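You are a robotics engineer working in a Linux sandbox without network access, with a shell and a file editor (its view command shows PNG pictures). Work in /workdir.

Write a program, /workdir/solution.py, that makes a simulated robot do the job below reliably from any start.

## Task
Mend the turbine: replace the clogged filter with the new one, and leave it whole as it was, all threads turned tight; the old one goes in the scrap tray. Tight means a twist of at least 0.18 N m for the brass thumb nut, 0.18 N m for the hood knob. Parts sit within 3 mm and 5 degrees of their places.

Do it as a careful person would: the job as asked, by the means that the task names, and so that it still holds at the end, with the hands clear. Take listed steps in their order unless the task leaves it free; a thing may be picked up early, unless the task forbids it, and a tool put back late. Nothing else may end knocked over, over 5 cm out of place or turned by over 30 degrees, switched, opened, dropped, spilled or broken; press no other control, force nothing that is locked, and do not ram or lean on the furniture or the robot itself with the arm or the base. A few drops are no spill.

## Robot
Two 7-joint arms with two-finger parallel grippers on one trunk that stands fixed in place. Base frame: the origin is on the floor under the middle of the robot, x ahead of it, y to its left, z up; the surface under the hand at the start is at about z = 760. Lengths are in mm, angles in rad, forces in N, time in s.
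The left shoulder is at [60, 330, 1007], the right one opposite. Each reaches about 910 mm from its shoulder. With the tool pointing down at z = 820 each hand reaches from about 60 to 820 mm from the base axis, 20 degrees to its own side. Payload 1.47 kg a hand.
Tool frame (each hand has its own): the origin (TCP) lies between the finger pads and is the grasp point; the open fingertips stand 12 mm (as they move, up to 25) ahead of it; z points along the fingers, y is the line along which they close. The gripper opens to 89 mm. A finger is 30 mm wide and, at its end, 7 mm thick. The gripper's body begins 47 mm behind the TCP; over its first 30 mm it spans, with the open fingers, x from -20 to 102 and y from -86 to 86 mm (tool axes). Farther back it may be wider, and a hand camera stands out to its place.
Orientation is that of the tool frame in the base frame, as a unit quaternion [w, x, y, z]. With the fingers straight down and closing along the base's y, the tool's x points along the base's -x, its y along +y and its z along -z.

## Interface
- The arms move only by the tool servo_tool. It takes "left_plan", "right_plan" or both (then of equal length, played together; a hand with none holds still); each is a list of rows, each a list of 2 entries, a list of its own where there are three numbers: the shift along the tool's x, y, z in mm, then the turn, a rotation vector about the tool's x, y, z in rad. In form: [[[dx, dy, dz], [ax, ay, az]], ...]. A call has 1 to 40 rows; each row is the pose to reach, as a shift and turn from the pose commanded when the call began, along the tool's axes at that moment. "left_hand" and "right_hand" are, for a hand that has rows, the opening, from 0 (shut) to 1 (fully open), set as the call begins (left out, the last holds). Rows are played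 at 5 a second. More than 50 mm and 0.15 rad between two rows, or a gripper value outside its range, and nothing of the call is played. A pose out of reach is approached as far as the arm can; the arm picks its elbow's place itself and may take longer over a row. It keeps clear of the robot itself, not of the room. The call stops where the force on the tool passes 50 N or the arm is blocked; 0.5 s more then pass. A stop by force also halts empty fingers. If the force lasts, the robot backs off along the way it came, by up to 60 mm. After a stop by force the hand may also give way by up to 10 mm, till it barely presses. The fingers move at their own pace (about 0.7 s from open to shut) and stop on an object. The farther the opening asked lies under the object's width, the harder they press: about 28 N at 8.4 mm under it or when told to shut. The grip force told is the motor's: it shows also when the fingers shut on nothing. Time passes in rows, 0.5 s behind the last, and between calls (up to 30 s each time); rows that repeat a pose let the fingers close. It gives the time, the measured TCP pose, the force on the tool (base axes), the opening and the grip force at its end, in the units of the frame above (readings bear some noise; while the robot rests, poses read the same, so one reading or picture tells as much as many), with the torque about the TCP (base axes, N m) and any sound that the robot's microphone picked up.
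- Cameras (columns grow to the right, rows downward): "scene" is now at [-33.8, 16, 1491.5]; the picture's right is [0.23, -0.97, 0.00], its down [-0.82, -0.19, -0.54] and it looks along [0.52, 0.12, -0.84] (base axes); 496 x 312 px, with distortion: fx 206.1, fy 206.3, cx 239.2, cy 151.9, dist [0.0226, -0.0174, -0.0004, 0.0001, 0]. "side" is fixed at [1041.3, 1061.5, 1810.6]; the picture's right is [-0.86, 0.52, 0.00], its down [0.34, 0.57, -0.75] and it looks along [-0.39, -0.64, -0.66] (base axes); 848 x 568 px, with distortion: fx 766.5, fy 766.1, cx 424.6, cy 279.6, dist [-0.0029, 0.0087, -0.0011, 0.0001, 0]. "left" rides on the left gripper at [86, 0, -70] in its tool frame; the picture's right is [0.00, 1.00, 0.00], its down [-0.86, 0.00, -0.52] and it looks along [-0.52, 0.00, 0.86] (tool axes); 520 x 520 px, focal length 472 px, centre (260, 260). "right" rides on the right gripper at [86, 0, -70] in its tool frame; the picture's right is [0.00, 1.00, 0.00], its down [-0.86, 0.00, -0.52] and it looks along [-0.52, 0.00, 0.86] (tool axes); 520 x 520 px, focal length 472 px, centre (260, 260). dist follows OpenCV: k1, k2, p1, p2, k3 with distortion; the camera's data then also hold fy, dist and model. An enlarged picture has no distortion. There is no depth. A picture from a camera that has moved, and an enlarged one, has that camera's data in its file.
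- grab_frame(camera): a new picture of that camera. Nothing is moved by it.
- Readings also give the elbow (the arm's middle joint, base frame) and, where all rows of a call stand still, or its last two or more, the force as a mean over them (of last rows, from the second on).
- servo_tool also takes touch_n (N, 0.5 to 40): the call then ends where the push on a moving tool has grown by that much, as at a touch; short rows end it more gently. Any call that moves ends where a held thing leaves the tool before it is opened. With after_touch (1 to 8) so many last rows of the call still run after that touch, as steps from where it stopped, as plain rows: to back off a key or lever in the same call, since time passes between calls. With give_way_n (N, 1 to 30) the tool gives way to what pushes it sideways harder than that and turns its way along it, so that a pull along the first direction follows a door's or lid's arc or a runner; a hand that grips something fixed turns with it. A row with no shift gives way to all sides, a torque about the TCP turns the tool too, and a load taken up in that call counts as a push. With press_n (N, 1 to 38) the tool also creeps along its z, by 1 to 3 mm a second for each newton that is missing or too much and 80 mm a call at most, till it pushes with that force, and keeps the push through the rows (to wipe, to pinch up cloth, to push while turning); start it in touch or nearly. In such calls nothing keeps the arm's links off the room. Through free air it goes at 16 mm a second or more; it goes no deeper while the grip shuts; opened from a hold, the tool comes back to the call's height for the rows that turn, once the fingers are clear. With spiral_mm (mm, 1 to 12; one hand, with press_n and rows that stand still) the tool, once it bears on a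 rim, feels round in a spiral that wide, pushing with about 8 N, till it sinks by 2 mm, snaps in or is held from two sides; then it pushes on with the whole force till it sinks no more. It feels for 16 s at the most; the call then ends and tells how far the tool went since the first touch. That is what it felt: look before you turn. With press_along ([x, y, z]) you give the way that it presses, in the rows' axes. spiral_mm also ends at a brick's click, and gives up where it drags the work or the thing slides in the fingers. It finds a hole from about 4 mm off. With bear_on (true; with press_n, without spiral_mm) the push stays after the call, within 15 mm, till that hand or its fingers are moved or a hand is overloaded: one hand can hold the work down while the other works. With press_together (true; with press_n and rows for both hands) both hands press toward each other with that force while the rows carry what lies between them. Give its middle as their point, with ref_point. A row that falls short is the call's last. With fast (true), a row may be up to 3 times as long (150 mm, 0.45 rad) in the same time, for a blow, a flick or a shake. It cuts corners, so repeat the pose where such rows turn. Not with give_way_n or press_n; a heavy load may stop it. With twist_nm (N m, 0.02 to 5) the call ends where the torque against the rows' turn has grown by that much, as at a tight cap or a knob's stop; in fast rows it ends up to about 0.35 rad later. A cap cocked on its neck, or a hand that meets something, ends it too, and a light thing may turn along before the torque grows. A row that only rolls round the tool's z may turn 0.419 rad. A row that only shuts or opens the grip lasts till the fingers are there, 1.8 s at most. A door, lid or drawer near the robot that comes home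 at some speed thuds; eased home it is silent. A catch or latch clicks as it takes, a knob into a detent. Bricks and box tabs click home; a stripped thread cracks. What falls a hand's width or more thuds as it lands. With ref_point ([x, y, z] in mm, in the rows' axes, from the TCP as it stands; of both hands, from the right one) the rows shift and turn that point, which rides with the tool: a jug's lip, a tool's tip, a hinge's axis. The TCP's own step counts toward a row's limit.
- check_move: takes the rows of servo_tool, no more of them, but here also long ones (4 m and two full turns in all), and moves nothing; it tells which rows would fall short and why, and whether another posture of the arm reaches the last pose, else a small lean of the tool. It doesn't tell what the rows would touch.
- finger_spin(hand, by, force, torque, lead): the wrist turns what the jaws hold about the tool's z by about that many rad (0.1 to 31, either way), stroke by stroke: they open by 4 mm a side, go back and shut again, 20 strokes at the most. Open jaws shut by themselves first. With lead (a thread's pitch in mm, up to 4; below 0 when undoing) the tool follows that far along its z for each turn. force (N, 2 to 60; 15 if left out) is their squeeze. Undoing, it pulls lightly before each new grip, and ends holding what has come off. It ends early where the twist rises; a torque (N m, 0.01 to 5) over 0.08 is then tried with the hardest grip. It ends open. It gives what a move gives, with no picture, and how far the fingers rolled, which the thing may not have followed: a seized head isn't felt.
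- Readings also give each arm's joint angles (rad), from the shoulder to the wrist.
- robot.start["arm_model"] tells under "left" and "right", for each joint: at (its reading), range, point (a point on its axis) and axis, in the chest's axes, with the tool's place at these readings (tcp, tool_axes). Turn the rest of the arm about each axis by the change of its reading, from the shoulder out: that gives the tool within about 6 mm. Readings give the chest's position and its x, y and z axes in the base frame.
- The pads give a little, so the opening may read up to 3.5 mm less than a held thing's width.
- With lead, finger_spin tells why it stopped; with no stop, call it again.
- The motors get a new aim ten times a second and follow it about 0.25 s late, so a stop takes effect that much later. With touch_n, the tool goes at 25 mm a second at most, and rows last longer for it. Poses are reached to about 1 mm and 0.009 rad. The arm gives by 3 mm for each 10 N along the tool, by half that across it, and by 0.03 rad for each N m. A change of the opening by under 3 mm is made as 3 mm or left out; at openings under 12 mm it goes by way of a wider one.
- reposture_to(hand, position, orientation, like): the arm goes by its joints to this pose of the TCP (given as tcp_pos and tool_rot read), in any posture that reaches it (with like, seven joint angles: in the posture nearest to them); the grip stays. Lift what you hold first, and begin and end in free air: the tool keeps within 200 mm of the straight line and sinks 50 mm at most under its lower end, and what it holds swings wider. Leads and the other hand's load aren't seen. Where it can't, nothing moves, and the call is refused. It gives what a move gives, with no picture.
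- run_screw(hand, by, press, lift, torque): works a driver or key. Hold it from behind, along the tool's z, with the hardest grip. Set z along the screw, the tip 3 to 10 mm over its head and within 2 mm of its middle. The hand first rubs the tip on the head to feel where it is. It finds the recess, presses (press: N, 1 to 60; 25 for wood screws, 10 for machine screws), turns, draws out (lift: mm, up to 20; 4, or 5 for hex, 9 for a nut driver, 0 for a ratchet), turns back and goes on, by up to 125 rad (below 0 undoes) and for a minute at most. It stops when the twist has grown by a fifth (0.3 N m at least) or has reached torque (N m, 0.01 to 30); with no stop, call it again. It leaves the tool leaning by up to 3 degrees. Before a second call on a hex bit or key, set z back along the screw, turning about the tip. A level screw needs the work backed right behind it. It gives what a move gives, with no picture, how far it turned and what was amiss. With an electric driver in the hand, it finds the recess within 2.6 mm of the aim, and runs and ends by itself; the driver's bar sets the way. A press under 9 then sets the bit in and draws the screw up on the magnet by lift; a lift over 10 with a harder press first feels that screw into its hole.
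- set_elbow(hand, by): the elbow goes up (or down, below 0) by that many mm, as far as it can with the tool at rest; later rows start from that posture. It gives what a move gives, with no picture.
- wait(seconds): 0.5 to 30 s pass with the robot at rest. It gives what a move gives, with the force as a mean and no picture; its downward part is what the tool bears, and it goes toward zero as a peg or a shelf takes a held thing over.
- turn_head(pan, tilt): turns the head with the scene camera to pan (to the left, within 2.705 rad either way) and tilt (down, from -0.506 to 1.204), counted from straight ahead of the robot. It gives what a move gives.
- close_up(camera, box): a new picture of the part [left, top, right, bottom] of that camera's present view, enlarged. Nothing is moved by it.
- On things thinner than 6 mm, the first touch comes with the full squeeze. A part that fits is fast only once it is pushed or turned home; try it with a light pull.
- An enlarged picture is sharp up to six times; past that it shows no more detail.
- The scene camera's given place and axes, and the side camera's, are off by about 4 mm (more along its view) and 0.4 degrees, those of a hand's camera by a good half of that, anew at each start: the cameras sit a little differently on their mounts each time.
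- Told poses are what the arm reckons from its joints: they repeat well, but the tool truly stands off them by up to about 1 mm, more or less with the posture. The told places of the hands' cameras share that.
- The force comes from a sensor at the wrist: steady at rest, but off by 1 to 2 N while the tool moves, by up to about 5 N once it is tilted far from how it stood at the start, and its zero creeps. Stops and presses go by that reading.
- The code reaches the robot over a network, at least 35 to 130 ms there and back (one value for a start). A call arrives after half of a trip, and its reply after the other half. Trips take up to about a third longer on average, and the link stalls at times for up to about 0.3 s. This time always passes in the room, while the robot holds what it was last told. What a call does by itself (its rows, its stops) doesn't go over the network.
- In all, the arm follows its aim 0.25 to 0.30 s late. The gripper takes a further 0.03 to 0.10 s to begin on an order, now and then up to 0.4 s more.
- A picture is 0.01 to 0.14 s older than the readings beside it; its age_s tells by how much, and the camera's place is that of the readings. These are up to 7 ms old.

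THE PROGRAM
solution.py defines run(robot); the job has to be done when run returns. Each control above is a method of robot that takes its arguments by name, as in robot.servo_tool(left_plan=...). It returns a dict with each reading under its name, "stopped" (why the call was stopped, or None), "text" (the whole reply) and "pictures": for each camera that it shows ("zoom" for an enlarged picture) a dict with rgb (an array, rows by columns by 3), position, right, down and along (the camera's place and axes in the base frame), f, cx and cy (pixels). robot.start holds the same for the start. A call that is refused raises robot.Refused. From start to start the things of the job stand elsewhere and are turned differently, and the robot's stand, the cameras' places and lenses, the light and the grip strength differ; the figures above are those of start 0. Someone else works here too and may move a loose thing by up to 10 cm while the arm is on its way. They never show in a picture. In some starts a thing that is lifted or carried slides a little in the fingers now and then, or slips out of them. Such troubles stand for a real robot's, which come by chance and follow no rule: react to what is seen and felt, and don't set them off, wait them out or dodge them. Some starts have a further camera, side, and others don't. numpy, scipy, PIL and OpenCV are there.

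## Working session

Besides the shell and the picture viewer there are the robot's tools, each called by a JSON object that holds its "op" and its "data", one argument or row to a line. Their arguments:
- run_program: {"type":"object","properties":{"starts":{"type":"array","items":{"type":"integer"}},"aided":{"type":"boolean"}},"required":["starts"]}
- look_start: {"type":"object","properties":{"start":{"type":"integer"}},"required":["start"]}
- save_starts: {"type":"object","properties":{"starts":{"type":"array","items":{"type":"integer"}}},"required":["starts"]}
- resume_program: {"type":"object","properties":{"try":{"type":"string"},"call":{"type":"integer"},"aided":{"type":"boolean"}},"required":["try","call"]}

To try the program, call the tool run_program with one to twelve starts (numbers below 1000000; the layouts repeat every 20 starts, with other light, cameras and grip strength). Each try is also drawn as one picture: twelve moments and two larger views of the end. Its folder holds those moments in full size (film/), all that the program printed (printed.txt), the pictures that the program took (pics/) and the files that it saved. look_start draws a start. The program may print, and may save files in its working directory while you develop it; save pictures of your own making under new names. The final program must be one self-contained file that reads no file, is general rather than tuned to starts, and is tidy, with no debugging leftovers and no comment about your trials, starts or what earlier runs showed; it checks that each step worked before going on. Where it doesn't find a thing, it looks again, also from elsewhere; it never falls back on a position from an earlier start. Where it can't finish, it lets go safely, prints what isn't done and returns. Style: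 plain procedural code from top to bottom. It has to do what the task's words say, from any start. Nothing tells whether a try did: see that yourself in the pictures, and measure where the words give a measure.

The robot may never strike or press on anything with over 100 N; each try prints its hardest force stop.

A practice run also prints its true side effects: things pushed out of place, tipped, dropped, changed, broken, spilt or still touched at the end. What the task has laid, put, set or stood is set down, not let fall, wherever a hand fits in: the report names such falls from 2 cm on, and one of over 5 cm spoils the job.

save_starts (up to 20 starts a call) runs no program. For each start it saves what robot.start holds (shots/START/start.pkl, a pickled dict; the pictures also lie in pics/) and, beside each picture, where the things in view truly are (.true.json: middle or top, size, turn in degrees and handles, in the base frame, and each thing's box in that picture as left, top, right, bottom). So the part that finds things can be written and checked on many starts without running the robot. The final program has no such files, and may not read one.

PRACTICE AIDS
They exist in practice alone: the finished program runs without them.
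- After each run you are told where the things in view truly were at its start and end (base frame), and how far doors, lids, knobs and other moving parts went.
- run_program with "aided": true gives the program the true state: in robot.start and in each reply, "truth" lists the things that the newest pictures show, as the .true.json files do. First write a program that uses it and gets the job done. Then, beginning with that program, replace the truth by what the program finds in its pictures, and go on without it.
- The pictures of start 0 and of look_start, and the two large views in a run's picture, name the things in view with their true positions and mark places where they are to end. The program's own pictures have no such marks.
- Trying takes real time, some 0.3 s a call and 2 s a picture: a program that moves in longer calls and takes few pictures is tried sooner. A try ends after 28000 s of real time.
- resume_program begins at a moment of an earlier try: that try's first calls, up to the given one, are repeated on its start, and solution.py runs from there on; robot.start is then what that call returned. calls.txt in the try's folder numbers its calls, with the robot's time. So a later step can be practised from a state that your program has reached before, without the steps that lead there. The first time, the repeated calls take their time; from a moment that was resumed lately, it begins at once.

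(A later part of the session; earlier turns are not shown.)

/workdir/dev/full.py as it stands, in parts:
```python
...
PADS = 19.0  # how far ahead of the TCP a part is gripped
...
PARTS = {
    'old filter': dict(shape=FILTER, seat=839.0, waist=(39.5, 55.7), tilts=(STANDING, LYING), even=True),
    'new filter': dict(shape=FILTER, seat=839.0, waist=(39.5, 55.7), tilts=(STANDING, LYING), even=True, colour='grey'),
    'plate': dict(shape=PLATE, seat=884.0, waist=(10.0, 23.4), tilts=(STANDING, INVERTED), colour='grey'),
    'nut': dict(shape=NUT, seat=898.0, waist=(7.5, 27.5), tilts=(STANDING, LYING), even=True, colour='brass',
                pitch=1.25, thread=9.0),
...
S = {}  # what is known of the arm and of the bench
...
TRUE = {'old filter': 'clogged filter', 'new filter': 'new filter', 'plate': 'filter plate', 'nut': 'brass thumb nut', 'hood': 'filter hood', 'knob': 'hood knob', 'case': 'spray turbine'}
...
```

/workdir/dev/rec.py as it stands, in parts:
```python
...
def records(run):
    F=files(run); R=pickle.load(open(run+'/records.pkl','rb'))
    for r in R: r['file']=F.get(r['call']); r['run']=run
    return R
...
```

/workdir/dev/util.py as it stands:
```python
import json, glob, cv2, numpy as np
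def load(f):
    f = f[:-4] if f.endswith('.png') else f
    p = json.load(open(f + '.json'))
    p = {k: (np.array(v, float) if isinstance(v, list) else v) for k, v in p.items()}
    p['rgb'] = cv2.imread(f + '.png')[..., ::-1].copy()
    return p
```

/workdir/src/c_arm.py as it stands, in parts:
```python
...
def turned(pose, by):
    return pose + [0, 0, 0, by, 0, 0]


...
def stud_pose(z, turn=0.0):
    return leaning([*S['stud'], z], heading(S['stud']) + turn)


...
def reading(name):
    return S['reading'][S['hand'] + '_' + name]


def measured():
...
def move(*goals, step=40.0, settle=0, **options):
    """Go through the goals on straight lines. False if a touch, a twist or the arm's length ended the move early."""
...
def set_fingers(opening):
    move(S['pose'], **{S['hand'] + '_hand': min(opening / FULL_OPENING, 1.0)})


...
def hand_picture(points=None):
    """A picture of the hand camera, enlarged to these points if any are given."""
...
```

```bash
cd /workdir && for s in 104 106; do echo "== $s"; grep -E '^#' runs/040_start$s/log.txt | grep -E 'near|far|SETBACK|set down|tight|touch' | grep -v ' tilt [0-9.]* \[' | cut -c1-160; done; cat dev/summ.py; python3 dev/summ.py '040_*' | cut -c1-200; ls runs/040_start104; cat runs/040_start104/printed.txt
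```

```text
== 104
#55 264s set down knob [460.51 -54.6  760.  ] dz 0.37 tilt 0.0
#73 298s set down hood [460.51 197.4  760.  ] dz -0.65 tilt 0.0
#97 514s set down nut [ 460.51 -174.6   760.  ] dz 0.53 tilt 0.0
#115 547s set down plate [ 460.51 -114.6   760.  ] dz -0.5 tilt 0.0
#135 587s set down old filter [ 590.2  -119.85  764.  ] dz -0.32 tilt 0.0
#146 601s far new filter pic 146 [450.12  84.58 782.5    0.     0.  ] support 0.75 
#148 603s near new filter pic 148 [450.47  84.05 782.5    0.     0.  ] support 0.7 
#159 635s touch new filter True dz -0.4 [ 0.03 -0.4 ]
#171 649s far plate pic 171 [ 461.85 -115.61  767.      3.14    0.  ] support 0.53 
#173 652s near plate pic 173 [ 460.76 -114.83  767.      0.      0.  ] support 0.67 
#183 673s touch plate True dz 16.84 [-0.36 -0.18]
#186 683s touch plate True dz -1.56 [-1.36  0.12]
#198 698s far nut pic 198 [ 461.04 -174.43  766.4     0.      0.  ] support 0.79 
#200 700s near nut pic 200 [ 460.8  -174.83  766.4     0.      0.  ] support 0.73 
#205 708s SETBACK the nut slipped from the fingers
#215 723s far nut pic 215 [ 460.47 -174.52  766.4     0.      0.  ] support 0.79 
#217 726s near nut pic 217 [ 460.6  -174.43  766.4     0.      0.  ] support 0.72 
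#227 747s touch nut True dz -0.43 [-0.13  0.49]
#235 913s tight nut dz 4.2
#247 930s far hood pic 247 [461.36 197.4  809.5    0.     0.  ] support 0.67 
#249 932s near hood pic 249 [461.53 196.88 809.5    0.     0.  ] support 0.62 
#252 940s SETBACK the fingers did not get round the hood
#262 953s far hood pic 262 [462.2  166.75 809.5    0.     0.  ] support 0.66 
#264 956s near hood pic 264 [462.03 166.4  809.5    0.     0.  ] support 0.62 
#275 983s touch hood True dz 23.04 [-0.16 -0.35]
#278 991s touch hood True dz -0.46 [-1.56  0.05]
#290 1006s far knob pic 290 [460.85 -54.55 768.5    0.     0.  ] support 0.74 
#292 1009s near knob pic 292 [460.72 -54.88 768.5    0.     0.  ] support 0.65 
#302 1029s touch knob True dz 0.06 [-0.26 -0.2 ]
#309 1177s tight knob dz 4.0
== 106
#55 266s set down knob [ 398.71 -357.19  760.  ] dz 0.19 tilt 0.0
#73 303s set down hood [ 518.71 -381.19  760.  ] dz -0.38 tilt 0.0
#98 526s set down nut [ 434.71 -453.19  760.  ] dz 0.18 tilt 0.0
#116 567s set down plate [ 518.71 -513.19  760.  ] dz -0.08 tilt 0.0
#136 610s set down old filter [ 490.43 -218.91  764.  ] dz -0.18 tilt 0.0
#147 624s far new filter pic 147 [ 353.48 -114.25  782.5     0.      0.  ] support 0.77 
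#149 630s near new filter pic 149 [ 353.39 -113.98  782.5     0.      0.  ] support 0.7 
#160 659s touch new filter True dz -0.28 [-0.31  0.41]
#172 676s far plate pic 172 [ 519.13 -513.33  767.      0.      0.  ] support 0.47 
#174 686s near plate pic 174 [ 519.52 -513.72  767.      0.      0.  ] support 0.7 
#184 714s touch plate True dz 17.03 [ 0.27 -0.22]
#187 723s touch plate True dz -0.97 [-0.73 -1.02]
#199 740s far nut pic 199 [ 435.32 -452.78  766.4     0.      0.  ] support 0.77 
#201 743s near nut pic 201 [ 435.13 -453.23  766.4     0.      0.  ] support 0.77 
#212 770s touch nut True dz 0.03 [-0.51 -0.01]
#220 944s tight nut dz 0.1
#232 960s far hood pic 232 [ 519.41 -380.99  809.5     0.      0.  ] support 0.66 
#234 962s near hood pic 234 [ 519.5 -380.9  809.5    0.     0. ] support 0.64 
#245 999s touch hood True dz -0.16 [0.35 0.02]
#257 1014s far knob pic 257 [ 398.64 -356.99  768.5     0.      0.  ] support 0.75 
#259 1018s near knob pic 259 [ 398.09 -357.12  768.5     0.      0.  ] support 0.66 
#263 1027s SETBACK the fingers did not close on the knob
#273 1043s far knob pic 273 [ 371.76 -435.34  768.5     0.      0.  ] support 0.65 
#275 1046s near knob pic 275 [ 372.05 -435.27  768.5     0.      0.  ] support 0.67 
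#285 1068s touch knob True dz 0.29 [-0.48  0.21]
#292 1216s tight knob dz 1.2
import sys,glob,re,pickle,numpy as np
np.set_printoptions(suppress=True,precision=1,linewidth=200)
for a in sys.argv[1:]:
  for run in sorted(glob.glob('/workdir/runs/'+a)):
    R=pickle.load(open(run+'/records.pkl','rb')); L=open(run+'/log.txt').read().splitlines()
    mins={}
    for r in R: mins.setdefault(r['tag'],[]).append((round(float(r['support']),2),r['name'],r['call']))
    print(run.split('/')[-1],' '.join('%s %.2f %s#%d;'%(t,*min(v)) for t,v in mins.items()))
    for r in R:
        if r['tag']=='held' and (abs(r['result'][3])>.04 or abs(r['result'][0])>2.8 or abs(r['result'][2])>2.2):
            print('    held',r['name'],r['call'],r['result'][:3],'%.2f'%r['result'][3],'%.2f'%r['support'])
    far={}
    for l in L:
        m=re.search(r'touch (.*) (True|False) dz (\S+)',l)
        if m and (abs(float(m.group(3)))>1.8 or m.group(2)=='False'): print('   ',l[:150])
        m=re.search(r'(set down|tight) .* dz (\S+)',l)
        if m and abs(float(m.group(2)))>2: print('   ',l[:150])
        if 'SETBACK' in l or 'spiral' in l or 'left the tool' in l: print('   ',l[:200])
    for r in R:
        if r['tag']=='far' and 'near' in r and np.linalg.norm(r['near'][:2]-r['result'][:2])>6: print('    moved',r['name'],r['call'],r['near'],r['result'])
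040_start100 case 0.59 case#36; tip 0.46 tip#62; calib 0.63 knob#19; top 0.51 hood#270; held 0.56 new filter#174; far 0.60 hood#76; near 0.57 hood#78; tray 0.48 tray#148; scrapped 0.74 old filter#155;
    held knob 53 [ 0.7 -1.3  3.5] 0.02 0.65
    held new filter 174 [-0.9 -1.1  3.1] -0.15 0.56
       #70 300s servo  [487.5, -353.2, 888.1] j -1.7 -1.0 1.4 2.2 1.0 1.3 1.8 F [-0.5, 0.0, 0.1] Tz 0.01 w 0.0 stopped in row 37 (right hand): the held thing left the tool; the commanded pose is now t
    #70 300s SETBACK the hood slipped from the fingers
       #114 588s servo {'touch_n': 10.0} [424.7, 72.1, 969.0] j -1.6 -0.3 2.3 1.7 0.3 1.2 -0.2 F [-0.3, -0.3, 0.3] Tz 0.0 w 0.0 stopped in row 15 (right hand): the held thing left the tool; the comman
    #114 588s SETBACK the plate slipped from the fingers
    #201 768s touch plate True dz 17.79 [-0.26  0.15]
       #202 771s servo {'press_n': 8.0, 'spiral_mm': 3.0} [425.0, 69.9, 913.1] j -0.1 0.6 1.1 1.8 -0.6 1.1 0.4 F [-0.3, -0.6, 1.6] Tz 0.02 w 22.7 stopped in row 1 (right hand): it sank and bears again
    moved hood 76 [ 487.  -353.3  809.5    0.     0. ] [ 426.6 -365.   809.5    0.     0. ]
040_start101 case 0.58 case#36; tip 0.44 tip#62; calib 0.65 knob#21; top 0.49 hood#256; held 0.58 hood#71; tray 0.50 tray#136; scrapped 0.72 old filter#143; far 0.50 plate#176; near 0.66 hood#236; che
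    held new filter 161 [-1.   0.5  6.7] 0.01 0.63
040_start102 case 0.60 case#60; tip 0.41 tip#144; calib 0.66 knob#19; top 0.50 hood#64; held 0.58 plate#182; tray 0.50 tray#132; scrapped 0.72 old filter#139; far 0.53 plate#172; near 0.02 nut#198; ch
       #241 1028s servo  [581.1, -364.7, 888.7] j 0.1 0.3 -0.2 1.9 0.1 0.9 2.4 F [-0.4, -0.2, -0.3] Tz -0.02 w 0.0 stopped in row 1 (right hand): the held thing left the tool; the commanded pose is no
    #241 1028s SETBACK the hood slipped from the fingers
    moved nut 201 [ 448.  -328.5  767.3    0.     0.9] [ 385.6 -268.   766.4    0.     0. ]
040_start103 case 0.58 case#36; tip 0.50 tip#259; calib 0.67 knob#19; top 0.58 hood#64; held 0.57 hood#71; tray 0.49 tray#137; scrapped 0.75 old filter#144; far 0.47 plate#177; near 0.00 nut#204; chec
    #227 992s tight nut dz 2.4
    moved nut 207 [ 531.9 -488.4  767.1    0.    -2.5] [ 608.4 -529.2  766.4    0.     0. ]
040_start104 case 0.45 case#13; tip 0.46 tip#80; calib 0.66 knob#19; top 0.55 hood#64; held 0.56 hood#272; tray 0.53 tray#131; scrapped 0.71 old filter#138; far 0.53 plate#171; near 0.62 hood#249; che
    #183 673s touch plate True dz 16.84 [-0.36 -0.18]
       #184 681s servo {'press_n': 8.0, 'spiral_mm': 3.0} [573.5, 70.0, 912.7] j 0.3 0.4 0.2 1.7 -0.1 1.0 0.1 F [-0.1, 0.7, 0.2] Tz -0.02 w 23.2 stopped in row 1 (left hand): it sank and bears again, 
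       #205 708s servo  [460.7, -174.8, 805.0] j 0.7 0.8 0.3 1.4 -0.3 1.0 0.2 F [-0.6, 1.0, 0.5] Tz 0.0 w 0.0 stopped in row 2 (left hand): the held thing left the tool; the commanded pose is now the 
    #205 708s SETBACK the nut slipped from the fingers
    #235 913s tight nut dz 4.2
    #252 940s SETBACK the fingers did not get round the hood
    #275 983s touch hood True dz 23.04 [-0.16 -0.35]
       #276 989s servo {'press_n': 8.0, 'spiral_mm': 3.0} [572.6, 70.8, 945.0] j 0.0 0.4 0.5 1.7 -0.2 1.1 0.1 F [0.5, 0.6, -0.1] Tz 0.02 w 38.4 stopped in row 1 (left hand): it sank and bears again, o
    #309 1177s tight knob dz 4.0
    moved hood 262 [461.5 196.9 809.5   0.    0. ] [462.2 166.7 809.5   0.    0. ]
040_start105 case 0.57 case#36; tip 0.41 tip#251; calib 0.64 knob#19; top 0.53 hood#64; held 0.54 plate#184; tray 0.47 tray#132; scrapped 0.72 old filter#139; far 0.49 plate#172; near 0.59 hood#233; c
040_start106 case 0.42 case#13; tip 0.52 tip#105; calib 0.64 knob#19; top 0.52 hood#254; held 0.53 hood#71; tray 0.48 tray#132; scrapped 0.74 old filter#139; far 0.47 plate#172; near 0.64 hood#234; ch
    #184 714s touch plate True dz 17.03 [ 0.27 -0.22]
       #185 721s servo {'press_n': 8.0, 'spiral_mm': 3.0} [475.9, -29.9, 913.1] j -1.7 -0.3 2.2 2.0 0.3 1.0 -0.2 F [-0.6, 1.5, -0.5] Tz -0.01 w 24.1 stopped in row 1 (right hand): it sank and bears ag
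    #263 1027s SETBACK the fingers did not close on the knob
    moved knob 273 [ 398.1 -357.1  768.5    0.     0. ] [ 371.8 -435.3  768.5    0.     0. ]
040_start107 case 0.56 case#13; tip 0.44 tip#193; calib 0.61 knob#25; top 0.49 plate#195; held 0.56 hood#71; tray 0.47 tray#131; scrapped 0.72 old filter#138; far 0.54 plate#171; near 0.59 hood#232; c
    held nut 95 [-0.3  0.5 -2.3] -0.01 0.74
    held nut 208 [ 3.1 -0.2 -0.8] 0.01 0.71
    held knob 265 [ 3.2 -0.1  0.4] 0.01 0.71
    #183 718s touch plate True dz 17.81 [0.25 0.25]
       #184 725s servo {'press_n': 8.0, 'spiral_mm': 3.0} [523.1, -81.8, 913.6] j -1.7 -0.4 2.1 1.9 0.4 1.0 -0.3 F [0.1, -0.4, -0.1] Tz 0.0 w 23.5 stopped in row 1 (right hand): it sank and bears agai
    #218 939s tight nut dz 4.3
040_start108 case 0.59 case#36; tip 0.52 tip#226; calib 0.63 knob#19; top 0.53 hood#253; held 0.52 hood#71; tray 0.48 tray#133; scrapped 0.73 old filter#140; far 0.56 plate#173; near 0.59 hood#233; ch
    held knob 53 [ 0.4 -0.8 -0. ] -0.07 0.66
    held nut 96 [-1.1 -0.6 -2.5] -0.02 0.69
    held knob 266 [-3.   1.2  0.3] -0.01 0.65
040_start109 case 0.53 case#13; tip 0.46 tip#108; calib 0.61 knob#25; top 0.49 plate#196; held 0.57 plate#185; tray 0.47 tray#135; scrapped 0.72 old filter#142; far 0.54 plate#175; near 0.62 hood#233;
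040_start110 case 0.58 case#36; tip 0.55 tip#109; calib 0.65 knob#17; top 0.55 hood#263; held 0.59 plate#118; tray 0.47 tray#136; scrapped 0.75 old filter#143; far 0.54 plate#181; near 0.21 plate#178;
    held nut 100 [ 3.  -0.6 -1.3] -0.01 0.72
    held plate 191 [-3.2  1.1  1.3] 0.00 0.59
    #120 612s set down plate [ 521.2  -353.07  760.  ] dz 7.56 tilt 0.0
    #193 772s touch plate True dz 16.77 [-0.22 -0.62]
       #194 779s servo {'press_n': 8.0, 'spiral_mm': 3.0} [476.7, 119.2, 913.1] j 0.5 0.5 0.4 1.5 -0.2 1.1 0.1 F [-0.4, 0.1, -0.4] Tz 0.02 w 22.8 stopped in row 1 (right hand): it sank and bears again
    #229 995s tight nut dz 4.3
    #285 1244s tight knob dz 2.5
    moved plate 176 [ 521.5 -353.   774.6    0.    -2.1] [ 567.6 -281.7  767.     3.1    0. ]
    moved hood 241 [ 521.  -220.9  809.5    0.    -1.1] [ 525.2 -274.1  809.5    0.     0. ]
040_start111 case 0.47 case#13; tip 0.51 tip#146; calib 0.60 knob#19; top 0.53 hood#254; held 0.57 hood#71; tray 0.45 tray#134; scrapped 0.73 old filter#141; far 0.50 plate#174; near 0.60 hood#234; ch
    #220 993s tight nut dz 2.7
calls.txt
film
film.png
log.txt
pics
printed.txt
records.pkl
snap.pkl
solution.py
Setback: the nut slipped from the fingers
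Setback: the fingers did not get round the hood
Done.
```

```bash
cd /workdir && grep -E '^ *#(11[4-9]|12[0-3]|17[3-9]|18[0-3]) ' runs/040_start110/log.txt | grep -v ' tilt [0-9.]* \[' | cut -c1-200; echo; grep -E '^ *#(22[7-9]|23[0-9]|24[0-4]) ' runs/040_start104/log.txt | cut -c1-330; for s in runs/040_*; do grep -E ' top (nut|knob) ' $s/log.txt | awk '{printf "%s %s | ", $4, $(NF-2)}' ; echo; done
```

```text
   #114 594s servo {'touch_n': 4.0} [476.2, 117.4, 913.1] j 0.5 0.6 0.5 1.5 -0.3 1.2 0.2 F [-0.4, -0.2, 0.1] Tz 0.01 w 37.2  
   #115 596s servo  [475.7, 117.7, 913.1] j 0.5 0.6 0.5 1.5 -0.3 1.2 0.2 F [-1.3, 0.9, 0.0] Tz 0.01 w 23.6  
   #116 600s servo {'touch_n': 10.0} [476.0, 117.6, 983.9] j 0.5 0.5 0.5 1.3 -0.3 1.3 0.1 F [-0.4, -0.3, -0.5] Tz 0.01 w 23.6  
   #117 608s servo  [520.8, -352.7, 806.8] j -0.1 0.2 0.0 2.3 -0.0 0.6 1.0 F [-0.5, -0.2, -0.2] Tz 0.01 w 23.6  
#118 608s held plate pic 118 [1.59 0.95 0.54 0.  ] support 0.59 
   #119 610s servo  [521.8, -351.2, 807.2] j -0.1 0.2 0.0 2.3 -0.0 0.6 1.0 F [-0.4, -0.3, -0.4] Tz 0.0 w 23.6  
   #120 612s servo {'touch_n': 3.0} [521.9, -351.4, 797.1] j -0.1 0.3 0.0 2.3 -0.0 0.6 1.0 F [-0.3, -0.1, 0.4] Tz 0.0 w 23.6 stopped in row 7 (right hand): the force on the tool changed by as much as 
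#120 612s set down plate [ 521.2  -353.07  760.  ] dz 7.56 tilt 0.0
   #121 613s servo  [521.8, -351.3, 797.1] j -0.1 0.3 0.0 2.3 -0.0 0.6 1.0 F [-0.5, -0.2, 0.2] Tz 0.01 w 37.6  
   #122 615s servo {'touch_n': 8.0} [521.6, -351.6, 822.4] j -0.1 0.2 0.0 2.3 -0.0 0.7 1.0 F [-0.3, 0.1, -0.1] Tz 0.01 w 37.6  
   #123 616s servo  [521.7, -351.2, 822.2] j -0.1 0.2 0.0 2.3 -0.0 0.7 1.0 F [-0.4, 0.2, 0.1] Tz 0.01 w 88.7  
#173 712s top new filter pic 173 [476.16 117.73 838.72] support 0.7 
   #174 713s servo  [476.3, 118.3, 995.0] j 0.5 0.5 0.5 1.3 -0.2 1.4 0.1 F [-0.3, -0.3, -0.1] Tz 0.01 w 88.7  
   #175 718s servo  [483.0, -314.0, 999.9] j -0.1 -0.2 0.1 2.1 0.0 1.2 -2.3 F [-0.2, -0.2, -0.1] Tz 0.01 w 88.7  
#176 718s far plate pic 176 [ 567.58 -281.68  767.      3.14    0.  ] support 0.66 
   #177 727s servo  [567.9, -281.6, 1008.6] j -0.1 0.1 0.2 1.8 -0.0 1.2 2.4 F [-0.5, -0.4, -0.2] Tz 0.02 w 88.7  
#178 727s near plate pic 178 [ 563.08 -266.24  784.36    1.95   -0.13] support 0.21 
   #179 729s servo  [567.9, -281.6, 1008.7] j -0.1 0.1 0.2 1.8 -0.0 1.2 2.4 F [-0.5, -0.4, -0.2] Tz 0.02 w 88.7  
   #180 732s servo  [479.5, -388.5, 999.8] j -0.3 -0.2 0.2 2.1 0.0 1.2 2.3 F [0.1, -0.1, 0.1] Tz 0.01 w 88.7  
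#181 732s far plate pic 181 [ 521.75 -352.79  767.      0.      0.  ] support 0.54 
   #182 741s servo  [522.2, -352.3, 852.7] j -0.2 0.1 0.1 2.2 -0.0 0.8 -2.4 F [-0.1, -0.2, -0.1] Tz 0.01 w 88.7  
#183 741s near plate pic 183 [ 522.36 -353.58  767.      0.      0.  ] support 0.69 
#183 741s grip pose plate [ 522.36 -353.58  789.     -1.05    0.      0.  ] (array([ 0.,  0., 22.]), np.float64(0.0)) room 33.05

   #227 747s servo {'touch_n': 3.0} [574.6, 69.7, 932.9] j 0.6 0.4 -0.2 1.6 0.1 1.1 2.3 F [-0.5, 0.8, 0.5] Tz 0.01 w 26.4 stopped in row 22 (left hand): the force on the tool changed by as much as was asked; the commanded pose now lies on the 
#227 747s touch nut True dz -0.43 [-0.13  0.49]
   #228 756s servo {'press_n': 4.0, 'twist_nm': 0.25} [574.7, 69.9, 932.2] j 0.1 0.4 0.5 1.6 -0.2 1.1 -2.3 F [0.6, 0.7, 3.4] Tz 0.03 w 26.4  
   #229 758s servo {'touch_n': 5.0} [574.7, 69.9, 932.2] j 0.1 0.4 0.5 1.6 -0.2 1.1 -2.3 F [0.5, 0.6, 0.7] Tz -0.02 w 26.4 stopped in row 7 (left hand): the force on the tool changed by as much as was asked; the commanded pose now lies on the  
   #230 759s servo  [574.7, 69.9, 932.2] j 0.1 0.4 0.5 1.6 -0.2 1.1 -2.3 F [0.1, 0.6, 0.5] Tz -0.03 w 26.4  
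   #231 760s servo  [574.6, 71.1, 932.3] j 0.1 0.4 0.5 1.6 -0.2 1.1 -2.3 F [-0.3, 0.6, 0.3] Tz 0.01 w 38.8  
   #232 766s servo  [573.9, 70.0, 932.6] j 0.5 0.4 -0.1 1.6 0.0 1.1 1.6 F [-0.3, 0.6, 0.4] Tz 0.0 w 39.2  
   #233 830s finge {'by': 31, 'force': 15, 'torque': 0.3, 'lead': 1.25} [574.2, 70.1, 930.8] j -0.2 0.5 0.9 1.6 -0.4 1.2 -3.1 F [-0.2, 0.8, 0.3] Tz 0.01 w 41.6  {'fingers rolled': 20.595, 'strokes': 7}
   #234 890s finge {'by': 31, 'force': 15, 'torque': 0.3, 'lead': 1.25} [574.1, 70.1, 929.2] j -0.2 0.5 0.8 1.6 -0.4 1.2 -3.1 F [-0.6, 0.9, 0.4] Tz 0.02 w 42.0  {'fingers rolled': 15.708, 'strokes': 6}
   #235 913s finge {'by': 31, 'force': 15, 'torque': 0.3, 'lead': 1.25} [574.6, 69.6, 928.7] j 0.0 0.5 0.5 1.6 -0.3 1.2 -1.7 F [-0.5, 0.8, 0.5] Tz 0.02 w 40.8 the twist at the wrist rose to the torque asked for {'fingers rolled': 2.321, 'strokes': 3}
#235 913s tight nut dz 4.2
   #236 914s servo  [574.6, 69.6, 928.7] j 0.0 0.5 0.5 1.6 -0.3 1.2 -1.7 F [-0.5, 0.8, 0.5] Tz 0.02 w 54.8  
   #237 916s servo {'touch_n': 8.0} [574.3, 69.6, 953.7] j 0.0 0.4 0.6 1.6 -0.2 1.2 -1.7 F [-0.4, 0.9, 0.4] Tz 0.01 w 54.8  
   #238 918s servo  [574.3, 69.6, 953.7] j 0.0 0.4 0.6 1.6 -0.2 1.2 -1.7 F [-0.7, 0.9, 0.3] Tz 0.01 w 88.8  
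   #239 922s servo  [573.5, 69.6, 1045.3] j 0.2 0.4 0.3 1.4 -0.1 1.4 0.1 F [-0.5, 0.9, 0.5] Tz 0.02 w 88.8  
#240 922s case case pic 240 [574.46  69.92  -0.  ] support 0.72 
   #241 924s servo  [574.5, 70.0, 994.8] j 0.2 0.4 0.3 1.5 -0.1 1.3 0.1 F [-0.6, 0.8, 0.4] Tz 0.02 w 88.8  
#242 924s tip tip pic 242 [573.98  69.7  942.  ] support 0.55 
   #243 926s servo  [573.5, 69.7, 994.9] j 0.2 0.4 0.3 1.5 -0.1 1.3 0.1 F [-0.4, 0.8, 0.5] Tz 0.01 w 88.8  
#244 926s top nut pic 244 [574.29  69.67 899.41] support 0.65 
knob 933.88] | nut 900.78] | nut 899.59] | knob 934.19] | 
knob 934.16] | nut 900.88] | nut 899.41] | knob 933.97] | 
knob 934.09] | nut 900.31] | nut 899.88] | knob 934.16] | 
knob 933.97] | nut 900.91] | nut 899.16] | knob 934.03] | 
knob 933.88] | nut 900.56] | nut 899.41] | knob 933.88] | 
knob 934.12] | nut 900.69] | nut 899.84] | knob 934.34] | 
knob 934.28] | nut ] | nut 899.53] | knob ] | 
knob 933.81] | nut 900.25] | nut 899.25] | knob 933.97] | 
knob 934.22] | nut 900.44] | nut 899.44] | knob 933.94] | 
knob 934.22] | nut 901.09] | nut 899.75] | knob 933.94] | 
knob 934.03] | nut 900.94] | nut 899.81] | knob 934.25] | 
knob 934.12] | nut 900.06] | nut 899.84] | knob 934.31] | 
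```

```bash
cd /workdir && cat dev/resume.py; tail -12 runs/040_start104/calls.txt | cut -c1-200; grep -n -i -E 'crack|thud|sound|heard' runs/040_start1*/log.txt runs/040_start1*/calls.txt | cut -c1-220 | head -20
```

```text
"""resume.py run call [extra.py]: solution.py that restores the state of that call and goes on"""
import sys,pickle,base64,zlib,glob
run=glob.glob('/workdir/runs/'+sys.argv[1])[0]; call=int(sys.argv[2])
snap,m=pickle.load(open(run+'/snap.pkl','rb')); s=dict(snap[call],map=m)
body=open(sys.argv[3]).read() if len(sys.argv)>3 else 'def probe():\n    work(STEPS[S["step"]:])\n'
open('/workdir/solution.py','w').write(open('/workdir/dev/full.py').read()+'\n\n'+body+'''

def run(robot):
    import base64, zlib
    S.update(pickle.loads(zlib.decompress(base64.b64decode(%r))))
    S.update(robot=Spy(robot), reading=robot.start)
    if S['hand'] + '_width' not in robot.start: S['reading'] = S['robot'].wait(seconds=0.5)
    S['head view'] = S['robot'].grab_frame(camera='scene')['pictures']['scene']
    try: probe()
    finally: dump()
'''%base64.b64encode(zlib.compress(pickle.dumps(s))).decode())
print({k:s[k] for k in('step','held','stack')})
310 1177.8 s servo_tool
311 1179.6 s servo_tool
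312 1180.9 s servo_tool
313 1182.9 s servo_tool
314 1183.1 s grab_frame
315 1185.2 s servo_tool
316 1185.3 s close_up
317 1187.0 s servo_tool
318 1187.1 s close_up
319 1191.4 s servo_tool
320 1191.5 s close_up
321 1192.7 s servo_tool
```

```bash
cd /workdir && cat > /tmp/q.py <<'EOF'
def probe():
    move(S['pose'], settle=2)
    z0 = reading('wrist_torque')[2]
    set_fingers(0.0)
    b0 = measured()[3]; base = S['pose'].copy(); out = []
    for k in range(1, 25):
        move(turned(base, 0.008 * k), settle=2, twist_nm=2.0)
        out.append('%.3f:%.2f' % (measured()[3] - b0, reading('wrist_torque')[2] - z0))
    print('undo angle:torque', *out)
EOF
python3 dev/resume.py 040_start104 235 /tmp/q.py
```

```text
{'step': 8, 'held': None, 'stack': ['new filter', 'plate', 'nut']}
```

{"op": "resume_program", "data": {
  "try": "040_start104",
  "call": 235
}}

```text
start 104: the program ran to its end; ended at 947 s after 27 calls; force stops 0; side effects: st nut is still touched; picture: runs/041_start104/film.png
truly, at the start (base frame, mm): new filter middle [452.0, 84.0, 782.0], turned -172.0 degrees; filter hood middle [575.0, 70.0, 884.0], turned -90.0 degrees; hood knob middle [575.0, 70.0, 942.0], turned -90.0 degrees; scrap tray top [590.0, -120.0, 764.0], turned -90.0 degrees; spray turbine middle [575.0, 77.0, 851.0], turned -90.0 degrees
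truly, at the end (base frame, mm): new filter middle [575.0, 70.0, 861.0], turned 121.0 degrees; filter plate middle [575.0, 70.0, 891.0], turned -95.0 degrees; filter hood middle [463.0, 197.0, 809.0], turned -59.0 degrees; hood knob middle [462.0, -55.0, 768.0], turned 104.0 degrees; clogged filter middle [591.0, -121.0, 786.0], turned -115.0 degrees; scrap tray top [590.0, -120.0, 764.0], turned -90.0 degrees; spray turbine middle [575.0, 77.0, 851.0], turned -90.0 degrees; rack pole middle [748.0, 92.0, 874.0], turned 161.0 degrees; scrap tray middle [590.0, -120.0, 772.0], turned -90.0 degrees; rack pole middle [734.0, 268.0, 874.0], turned -152.0 degrees; spray turbine leaflet middle [554.0, 458.0, 893.0], turned -96.0 degrees; front left rack shelf middle [981.0, 198.0, 778.0], turned 4.0 degrees
undo angle:torque 0.008:-0.05 0.015:-0.10 0.023:-0.03 0.030:-0.03 0.039:-0.09 0.046:-0.05 0.055:-0.05 0.064:-0.09 0.073:-0.02 0.079:-0.03 0.088:-0.01 0.098:0.01 0.107:-0.08 0.115:0.00 0.126:-0.05 0.128:-0.01 0.139:0.02 0.149:0.02 0.153:0.04 0.165:0.06 0.169:0.08 0.183:0.02 0.192:-0.01 0.194:0.06
```

```bash
cd /workdir && cut -c1-200 runs/041_start104/log.txt | head -30; grep -E 'finge' runs/040_start104/log.txt | sed -E 's/ j [-0-9. ]+ F/ F/' | cut -c1-260
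```

```text
   #237 915s servo  [574.6, 69.6, 928.8] j 0.0 0.5 0.5 1.6 -0.3 1.2 -1.7 F [-0.5, 1.0, 0.5] Tz 0.02 w 40.8  
   #238 916s servo  [574.7, 69.6, 928.8] j 0.0 0.5 0.5 1.6 -0.3 1.2 -1.7 F [0.8, -0.2, 0.6] Tz 0.04 w 27.6  
   #239 917s servo {'twist_nm': 2.0} [574.6, 69.5, 928.8] j 0.0 0.5 0.5 1.6 -0.3 1.2 -1.7 F [-1.8, 1.6, 1.8] Tz -0.03 w 27.6  
   #240 918s servo {'twist_nm': 2.0} [574.6, 69.5, 928.8] j 0.0 0.5 0.5 1.6 -0.3 1.2 -1.7 F [0.3, -0.2, 0.5] Tz -0.08 w 27.6  
   #241 920s servo {'twist_nm': 2.0} [574.6, 69.5, 928.7] j 0.0 0.5 0.5 1.6 -0.3 1.2 -1.7 F [-2.1, 1.7, 1.9] Tz -0.01 w 27.6  
   #242 921s servo {'twist_nm': 2.0} [574.6, 69.5, 928.7] j 0.0 0.5 0.5 1.6 -0.3 1.2 -1.7 F [-2.2, 1.9, 1.8] Tz -0.01 w 27.6  
   #243 922s servo {'twist_nm': 2.0} [574.6, 69.5, 928.7] j 0.0 0.5 0.5 1.6 -0.3 1.2 -1.6 F [-0.4, 0.6, 0.5] Tz -0.07 w 27.6  
   #244 923s servo {'twist_nm': 2.0} [574.5, 69.5, 928.7] j 0.0 0.5 0.5 1.6 -0.3 1.2 -1.6 F [-1.9, 1.6, 0.9] Tz -0.03 w 27.6  
   #245 924s servo {'twist_nm': 2.0} [574.5, 69.4, 928.6] j 0.0 0.5 0.5 1.6 -0.3 1.2 -1.6 F [0.0, 0.4, 0.5] Tz -0.03 w 27.6  
   #246 926s servo {'twist_nm': 2.0} [574.5, 69.4, 928.6] j 0.0 0.5 0.5 1.6 -0.2 1.2 -1.6 F [0.1, 0.2, 0.5] Tz -0.07 w 27.6  
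   #247 927s servo {'twist_nm': 2.0} [574.6, 69.4, 928.6] j 0.0 0.5 0.5 1.6 -0.2 1.2 -1.6 F [-2.2, 2.2, 1.8] Tz 0.0 w 27.6  
   #248 928s servo {'twist_nm': 2.0} [574.5, 69.4, 928.6] j 0.0 0.5 0.5 1.6 -0.2 1.2 -1.6 F [0.1, 0.6, 0.6] Tz -0.01 w 27.6  
   #249 930s servo {'twist_nm': 2.0} [574.5, 69.4, 928.5] j 0.0 0.5 0.5 1.6 -0.2 1.2 -1.6 F [-1.9, 1.8, 1.8] Tz 0.01 w 27.6  
   #250 931s servo {'twist_nm': 2.0} [574.5, 69.4, 928.5] j 0.0 0.5 0.5 1.6 -0.2 1.2 -1.6 F [-1.8, 1.7, 1.8] Tz 0.03 w 27.6  
   #251 932s servo {'twist_nm': 2.0} [574.5, 69.4, 928.5] j 0.0 0.5 0.5 1.6 -0.2 1.2 -1.6 F [0.8, -0.2, 0.7] Tz -0.06 w 27.2  
   #252 933s servo {'twist_nm': 2.0} [574.5, 69.4, 928.5] j 0.0 0.5 0.5 1.6 -0.2 1.2 -1.6 F [0.0, 0.4, 0.6] Tz 0.02 w 27.2  
   #253 934s servo {'twist_nm': 2.0} [574.5, 69.4, 928.5] j 0.0 0.4 0.5 1.6 -0.2 1.2 -1.6 F [0.8, -0.3, 0.6] Tz -0.03 w 27.2  
   #254 936s servo {'twist_nm': 2.0} [574.5, 69.4, 928.4] j 0.0 0.4 0.5 1.6 -0.2 1.2 -1.6 F [0.9, -0.5, 0.6] Tz 0.01 w 27.2  
   #255 937s servo {'twist_nm': 2.0} [574.5, 69.3, 928.4] j 0.0 0.4 0.5 1.6 -0.2 1.2 -1.6 F [-2.1, 1.6, 1.6] Tz 0.04 w 27.2  
   #256 938s servo {'twist_nm': 2.0} [574.5, 69.4, 928.4] j 0.0 0.4 0.5 1.6 -0.2 1.2 -1.5 F [-0.7, 0.9, 0.6] Tz 0.04 w 27.2  
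   #257 940s servo {'twist_nm': 2.0} [574.5, 69.3, 928.4] j 0.0 0.4 0.5 1.6 -0.2 1.2 -1.5 F [-0.9, 0.8, 0.8] Tz 0.06 w 27.2  
   #258 941s servo {'twist_nm': 2.0} [574.5, 69.3, 928.4] j 0.0 0.4 0.5 1.6 -0.2 1.2 -1.5 F [0.1, 0.2, 0.4] Tz 0.08 w 27.2  
   #259 942s servo {'twist_nm': 2.0} [574.5, 69.3, 928.4] j 0.0 0.4 0.5 1.6 -0.2 1.2 -1.5 F [-2.1, 1.5, 1.6] Tz 0.1 w 26.8  
   #260 943s servo {'twist_nm': 2.0} [574.4, 69.3, 928.3] j 0.0 0.4 0.5 1.6 -0.2 1.1 -1.5 F [-0.1, 0.3, 0.5] Tz 0.04 w 26.8  
   #261 945s servo {'twist_nm': 2.0} [574.4, 69.2, 928.4] j 0.0 0.4 0.5 1.6 -0.2 1.1 -1.5 F [0.9, -0.8, -0.6] Tz 0.01 w 26.8  
   #262 947s servo {'twist_nm': 2.0} [574.4, 69.2, 928.4] j 0.0 0.4 0.5 1.6 -0.2 1.1 -1.5 F [0.5, -0.5, -0.4] Tz 0.08 w 26.8  
   #45 82s finge {'by': -3, 'force': 15, 'torque': 0.45, 'lead': -1.0} [574.8, 70.2, 961.1] F [-0.4, 0.2, 0.2] Tz 0.0 w 44.4  {'fingers rolled': -3.002, 'strokes': 2}
   #46 155s finge {'by': -31, 'force': 15, 'torque': 0.08, 'lead': -1.0} [575.2, 69.8, 963.4] F [-0.4, 0.3, 0.1] Tz 0.0 w 44.0  {'fingers rolled': -17.104, 'strokes': 6}
   #47 229s finge {'by': -31, 'force': 15, 'torque': 0.08, 'lead': -1.0} [574.5, 69.6, 965.9] F [-0.5, 0.4, 0.1] Tz 0.0 w 44.0  {'fingers rolled': -15.708, 'strokes': 6}
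   #48 246s finge {'by': -31, 'force': 15, 'torque': 0.08, 'lead': -1.0} [574.0, 70.2, 972.1] F [-0.4, 0.4, 0.1] Tz 0.0 w 28.8 it has come off its thread and is still held {'fingers rolled': -3.142, 'strokes': 2}
   #87 330s finge {'by': -3, 'force': 15, 'torque': 0.45, 'lead': -1.25} [574.6, 69.8, 925.6] F [-0.4, 0.1, 0.3] Tz 0.0 w 41.6  {'fingers rolled': -3.002, 'strokes': 2}
   #88 404s finge {'by': -31, 'force': 15, 'torque': 0.08, 'lead': -1.25} [574.3, 70.2, 929.0] F [-0.4, 0.4, 0.3] Tz 0.01 w 41.6  {'fingers rolled': -17.104, 'strokes': 6}
   #89 478s finge {'by': -31, 'force': 15, 'torque': 0.08, 'lead': -1.25} [574.6, 69.6, 931.5] F [-0.4, 0.4, 0.2] Tz 0.0 w 41.2  {'fingers rolled': -15.708, 'strokes': 6}
   #90 496s finge {'by': -31, 'force': 15, 'torque': 0.08, 'lead': -1.25} [574.0, 69.8, 937.1] F [-0.3, 0.4, -0.4] Tz 0.0 w 26.8 it has come off its thread and is still held {'fingers rolled': -3.142, 'strokes': 2}
#205 708s SETBACK the nut slipped from the fingers
   #233 830s finge {'by': 31, 'force': 15, 'torque': 0.3, 'lead': 1.25} [574.2, 70.1, 930.8] F [-0.2, 0.8, 0.3] Tz 0.01 w 41.6  {'fingers rolled': 20.595, 'strokes': 7}
   #234 890s finge {'by': 31, 'force': 15, 'torque': 0.3, 'lead': 1.25} [574.1, 70.1, 929.2] F [-0.6, 0.9, 0.4] Tz 0.02 w 42.0  {'fingers rolled': 15.708, 'strokes': 6}
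   #235 913s finge {'by': 31, 'force': 15, 'torque': 0.3, 'lead': 1.25} [574.6, 69.6, 928.7] F [-0.5, 0.8, 0.5] Tz 0.02 w 40.8 the twist at the wrist rose to the torque asked for {'fingers rolled': 2.321, 'strokes': 3}
#252 940s SETBACK the fingers did not get round the hood
   #308 1111s finge {'by': 31, 'force': 15, 'torque': 0.3, 'lead': 1.0} [574.9, 69.6, 965.8] F [-0.6, 0.8, 0.2] Tz 0.01 w 44.4  {'fingers rolled': 20.595, 'strokes': 7}
   #309 1177s finge {'by': 31, 'force': 15, 'torque': 0.3, 'lead': 1.0} [574.4, 69.4, 965.0] F [-0.8, 0.9, 0.5] Tz 0.01 w 44.4 the twist at the wrist rose to the torque asked for {'fingers rolled': 12.689, 'strokes': 7}
```

```bash
cd /workdir && cat > /tmp/q.py <<'EOF'
def probe():
    name = S['stack'][-1]
    def angle():
        hand_picture()
        return [(t.get('turn', t.get('turn_deg', t)), t['centre'][2]) for t in S['truth'] if t['name'] == TRUE[name] and 'centre' in t]
    base = stud_pose(PARTS[name]['seat'] + PARTS[name]['waist'][0] + PADS)
    move(base, settle=2)
    print('begin', angle())
    for way, limit in [(-1, .18), (-1, .24), (1, .1), (1, .14), (1, .18), (1, .22), (1, .26), (1, .3), (1, .36), (1, .45)]:
        set_fingers(0.0)
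        b0 = measured()[3]
        move(*[turned(base, way * k * 0.05) for k in range(1, 9)], twist_nm=limit)
        stop, tz, b1 = S['reading']['stopped'], reading('wrist_torque')[2], measured()[3]
        set_fingers(42)
        move(base)
        print('tighten' if way < 0 else 'undo', limit, 'stopped' if stop else 'ran through', 'wrist %.2f' % (b1 - b0), 'Tz', tz, angle())
EOF
python3 dev/resume.py 040_start104 235 /tmp/q.py; python3 - <<'EOF'
import json,glob
f=sorted(glob.glob('/workdir/shots/*/pics/*scene*.true.json'))[0]; print(str(json.load(open(f)))[:600])
EOF
```

```text
{'step': 8, 'held': None, 'stack': ['new filter', 'plate', 'nut']}
{'time_s': 0.0, 'things': [{'name': 'new filter', 'centre': [409.0, 217.0, 782.0], 'size': [56.0, 56.0, 45.0], 'yaw': 162.0, 'tilt': 0, 'foot_top_z': [760.0, 805.0], 'box': [209, 137, 224, 155]}, {'name': 'filter hood', 'centre': [425.0, 70.0, 884.0], 'size': [76.0, 76.0, 99.0], 'yaw': -90.0, 'tilt': 0, 'foot_top_z': [835.0, 934.0], 'box': [243, 121, 264, 150]}, {'name': 'hood knob', 'centre': [425.0, 70.0, 942.0], 'size': [30.0, 29.0, 17.0], 'yaw': -90.0, 'tilt': 0, 'foot_top_z': [934.0, 951.0], 'box': [250, 120, 258, 129]}, {'name': 'scrap tray', 'top': [440.0, -120.0, 764.0], 'size': [92.0,
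```

{"op": "resume_program", "data": {
  "try": "040_start104",
  "call": 235,
  "aided": true
}}

```text
start 104: the program ran to its end; ended at 976 s after 53 calls; force stops 0; side effects: none; picture: runs/042_start104/film.png
truly, at the start (base frame, mm): new filter middle [452.0, 84.0, 782.0], turned -172.0 degrees; filter hood middle [575.0, 70.0, 884.0], turned -90.0 degrees; hood knob middle [575.0, 70.0, 942.0], turned -90.0 degrees; scrap tray top [590.0, -120.0, 764.0], turned -90.0 degrees; spray turbine middle [575.0, 77.0, 851.0], turned -90.0 degrees
truly, at the end (base frame, mm): new filter middle [575.0, 70.0, 861.0], turned 121.0 degrees; filter plate middle [575.0, 70.0, 891.0], turned -95.0 degrees; filter hood middle [463.0, 197.0, 809.0], turned -59.0 degrees; brass thumb nut middle [575.0, 70.0, 905.0], turned 41.0 degrees; hood knob middle [462.0, -55.0, 768.0], turned 104.0 degrees; clogged filter middle [591.0, -121.0, 786.0], turned -115.0 degrees; scrap tray top [590.0, -120.0, 764.0], turned -90.0 degrees; spray turbine middle [575.0, 77.0, 851.0], turned -90.0 degrees; rack pole middle [748.0, 92.0, 874.0], turned 161.0 degrees; scrap tray middle [590.0, -120.0, 772.0], turned -90.0 degrees; rack pole middle [734.0, 268.0, 874.0], turned -152.0 degrees; spray turbine leaflet middle [554.0, 458.0, 893.0], turned -96.0 degrees; front left rack shelf middle [981.0, 198.0, 778.0], turned 4.0 degrees
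begin [({'name': 'brass thumb nut', 'centre': [575.0, 70.0, 904.0], 'size': [28.0, 27.0, 13.0], 'yaw': -12.0, 'tilt': 0, 'foot_top_z': [898.0, 911.0]}, 904.0)]
tighten 0.18 stopped wrist -0.01 Tz -0.17 [({'name': 'brass thumb nut', 'centre': [575.0, 70.0, 904.0], 'size': [28.0, 27.0, 13.0], 'yaw': -12.0, 'tilt': 0, 'foot_top_z': [898.0, 911.0]}, 904.0)]
tighten 0.24 ran through wrist -0.39 Tz 0.3 [({'name': 'brass thumb nut', 'centre': [575.0, 70.0, 904.0], 'size': [28.0, 27.0, 13.0], 'yaw': -12.0, 'tilt': 0, 'foot_top_z': [898.0, 911.0]}, 904.0)]
undo 0.1 stopped wrist 0.26 Tz 0.29 [({'name': 'brass thumb nut', 'centre': [575.0, 70.0, 904.0], 'size': [28.0, 27.0, 13.0], 'yaw': -12.0, 'tilt': 0, 'foot_top_z': [898.0, 911.0]}, 904.0)]
undo 0.14 stopped wrist 0.02 Tz 0.32 [({'name': 'brass thumb nut', 'centre': [575.0, 70.0, 904.0], 'size': [28.0, 27.0, 13.0], 'yaw': -12.0, 'tilt': 0, 'foot_top_z': [898.0, 911.0]}, 904.0)]
undo 0.18 stopped wrist 0.29 Tz 0.32 [({'name': 'brass thumb nut', 'centre': [575.0, 70.0, 904.0], 'size': [28.0, 27.0, 13.0], 'yaw': -10.0, 'tilt': 0, 'foot_top_z': [898.0, 911.0]}, 904.0)]
undo 0.22 stopped wrist 0.30 Tz 0.32 [({'name': 'brass thumb nut', 'centre': [575.0, 70.0, 904.0], 'size': [28.0, 27.0, 13.0], 'yaw': -10.0, 'tilt': 0, 'foot_top_z': [898.0, 911.0]}, 904.0)]
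undo 0.26 stopped wrist 0.33 Tz 0.34 [({'name': 'brass thumb nut', 'centre': [575.0, 70.0, 904.0], 'size': [28.0, 27.0, 13.0], 'yaw': -8.0, 'tilt': 0, 'foot_top_z': [898.0, 911.0]}, 904.0)]
undo 0.3 ran through wrist 0.39 Tz -0.25 [({'name': 'brass thumb nut', 'centre': [575.0, 70.0, 904.0], 'size': [28.0, 27.0, 13.0], 'yaw': -5.0, 'tilt': 0, 'foot_top_z': [898.0, 911.0]}, 904.0)]
undo 0.36 ran through wrist 0.40 Tz -0.04 [({'name': 'brass thumb nut', 'centre': [575.0, 70.0, 904.0], 'size': [28.0, 27.0, 13.0], 'yaw': 18.0, 'tilt': 0, 'foot_top_z': [898.0, 911.0]}, 904.0)]
undo 0.45 ran through wrist 0.40 Tz 0.02 [({'name': 'brass thumb nut', 'centre': [575.0, 70.0, 905.0], 'size': [28.0, 27.0, 13.0], 'yaw': 41.0, 'tilt': 0, 'foot_top_z': [898.0, 911.0]}, 905.0)]
```

```bash
cd /workdir && sed -i "s/(t.get('turn', t.get('turn_deg', t)), t\['centre'\]\[2\])/t['yaw']/" /tmp/q.py && python3 dev/resume.py 040_start104 309 /tmp/q.py
```

```text
{'step': 10, 'held': None, 'stack': ['new filter', 'plate', 'nut', 'hood', 'knob']}
```

{"op": "resume_program", "data": {
  "try": "040_start104",
  "call": 309,
  "aided": true
}}

```text
start 104: the program ran to its end; ended at 1229 s after 53 calls; force stops 0; side effects: none; picture: runs/043_start104/film.png
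truly, at the start (base frame, mm): new filter middle [452.0, 84.0, 782.0], turned -172.0 degrees; filter hood middle [575.0, 70.0, 884.0], turned -90.0 degrees; hood knob middle [575.0, 70.0, 942.0], turned -90.0 degrees; scrap tray top [590.0, -120.0, 764.0], turned -90.0 degrees; spray turbine middle [575.0, 77.0, 851.0], turned -90.0 degrees
truly, at the end (base frame, mm): new filter middle [575.0, 70.0, 861.0], turned 121.0 degrees; filter plate middle [575.0, 70.0, 891.0], turned -95.0 degrees; filter hood middle [575.0, 70.0, 884.0], turned -65.0 degrees; hood knob middle [575.0, 70.0, 943.0], turned 7.0 degrees; clogged filter middle [591.0, -121.0, 786.0], turned -115.0 degrees; scrap tray top [590.0, -120.0, 764.0], turned -90.0 degrees; spray turbine middle [575.0, 77.0, 851.0], turned -90.0 degrees; rack pole middle [748.0, 92.0, 874.0], turned 161.0 degrees; rack pole middle [734.0, 268.0, 874.0], turned -152.0 degrees; scrap tray middle [590.0, -120.0, 772.0], turned -90.0 degrees; spray turbine leaflet middle [554.0, 458.0, 893.0], turned -96.0 degrees
begin [-66.0]
tighten 0.18 stopped wrist -0.05 Tz -0.21 [-65.0]
tighten 0.24 stopped wrist -0.06 Tz -0.36 [-66.0]
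undo 0.1 stopped wrist 0.01 Tz 0.15 [-63.0]
undo 0.14 stopped wrist 0.01 Tz 0.33 [-62.0]
undo 0.18 stopped wrist 0.01 Tz 0.26 [-62.0]
undo 0.22 stopped wrist 0.02 Tz 0.31 [-61.0]
undo 0.26 stopped wrist 0.03 Tz 0.27 [-60.0]
undo 0.3 ran through wrist 0.40 Tz 0.0 [-39.0]
undo 0.36 ran through wrist 0.41 Tz -0.01 [-16.0]
undo 0.45 ran through wrist 0.40 Tz -0.02 [7.0]
```

```bash
cd /workdir && python3 - <<'EOF'
import pickle,glob,cv2,numpy as np
ims=[]
for run in ('040_start108','040_start104'):
    R=pickle.load(open('runs/%s/records.pkl'%run,'rb'))
    print(run,[(r['tag'],r['call']) for r in R if r['name']=='hood'])
EOF
python3 dev/rec.py 420 3 040_start108:64,233,253 040_start104:64,249,286 2>&1 | tail -3; grep -E 'grip pose hood|set down hood' -B1 runs/040_start108/log.txt | cut -c1-200
```

```text
040_start108 [('top', 64), ('held', 71), ('far', 231), ('near', 233), ('held', 241), ('top', 253)]
040_start104 [('top', 64), ('held', 71), ('far', 247), ('near', 249), ('far', 262), ('near', 264), ('held', 272), ('top', 287)]
    else: ims.append(overlay(load(F[c]),None,int(sys.argv[1]),'%s #%d'%(run.split('start')[1],c)))
                                  ~^^^
KeyError: 286
   #73 306s servo {'touch_n': 3.0} [568.4, -320.9, 870.2] j -0.2 0.2 0.2 2.0 -0.1 0.9 1.0 F [-0.1, -0.2, 0.3] Tz -0.01 w 40.0 stopped in row 12 (right hand): the force on the tool changed by as much a
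#73 306s set down hood [ 568.11 -318.98  760.  ] dz -0.49 tilt 0.0
--
#233 973s near hood pic 233 [ 568.46 -318.64  809.5     0.      0.  ] support 0.59 
#233 973s grip pose hood [ 568.46 -318.64  870.      1.02   -0.      0.  ] (array([ 0. ,  0. , 60.5]), np.float64(0.0)) room 27.5
```

```bash
cd /workdir && python3 dev/rec.py 420 3 040_start108:64,233,253 040_start104:64,249,287 2>&1 | tail -3
```

```text
(no output)
```

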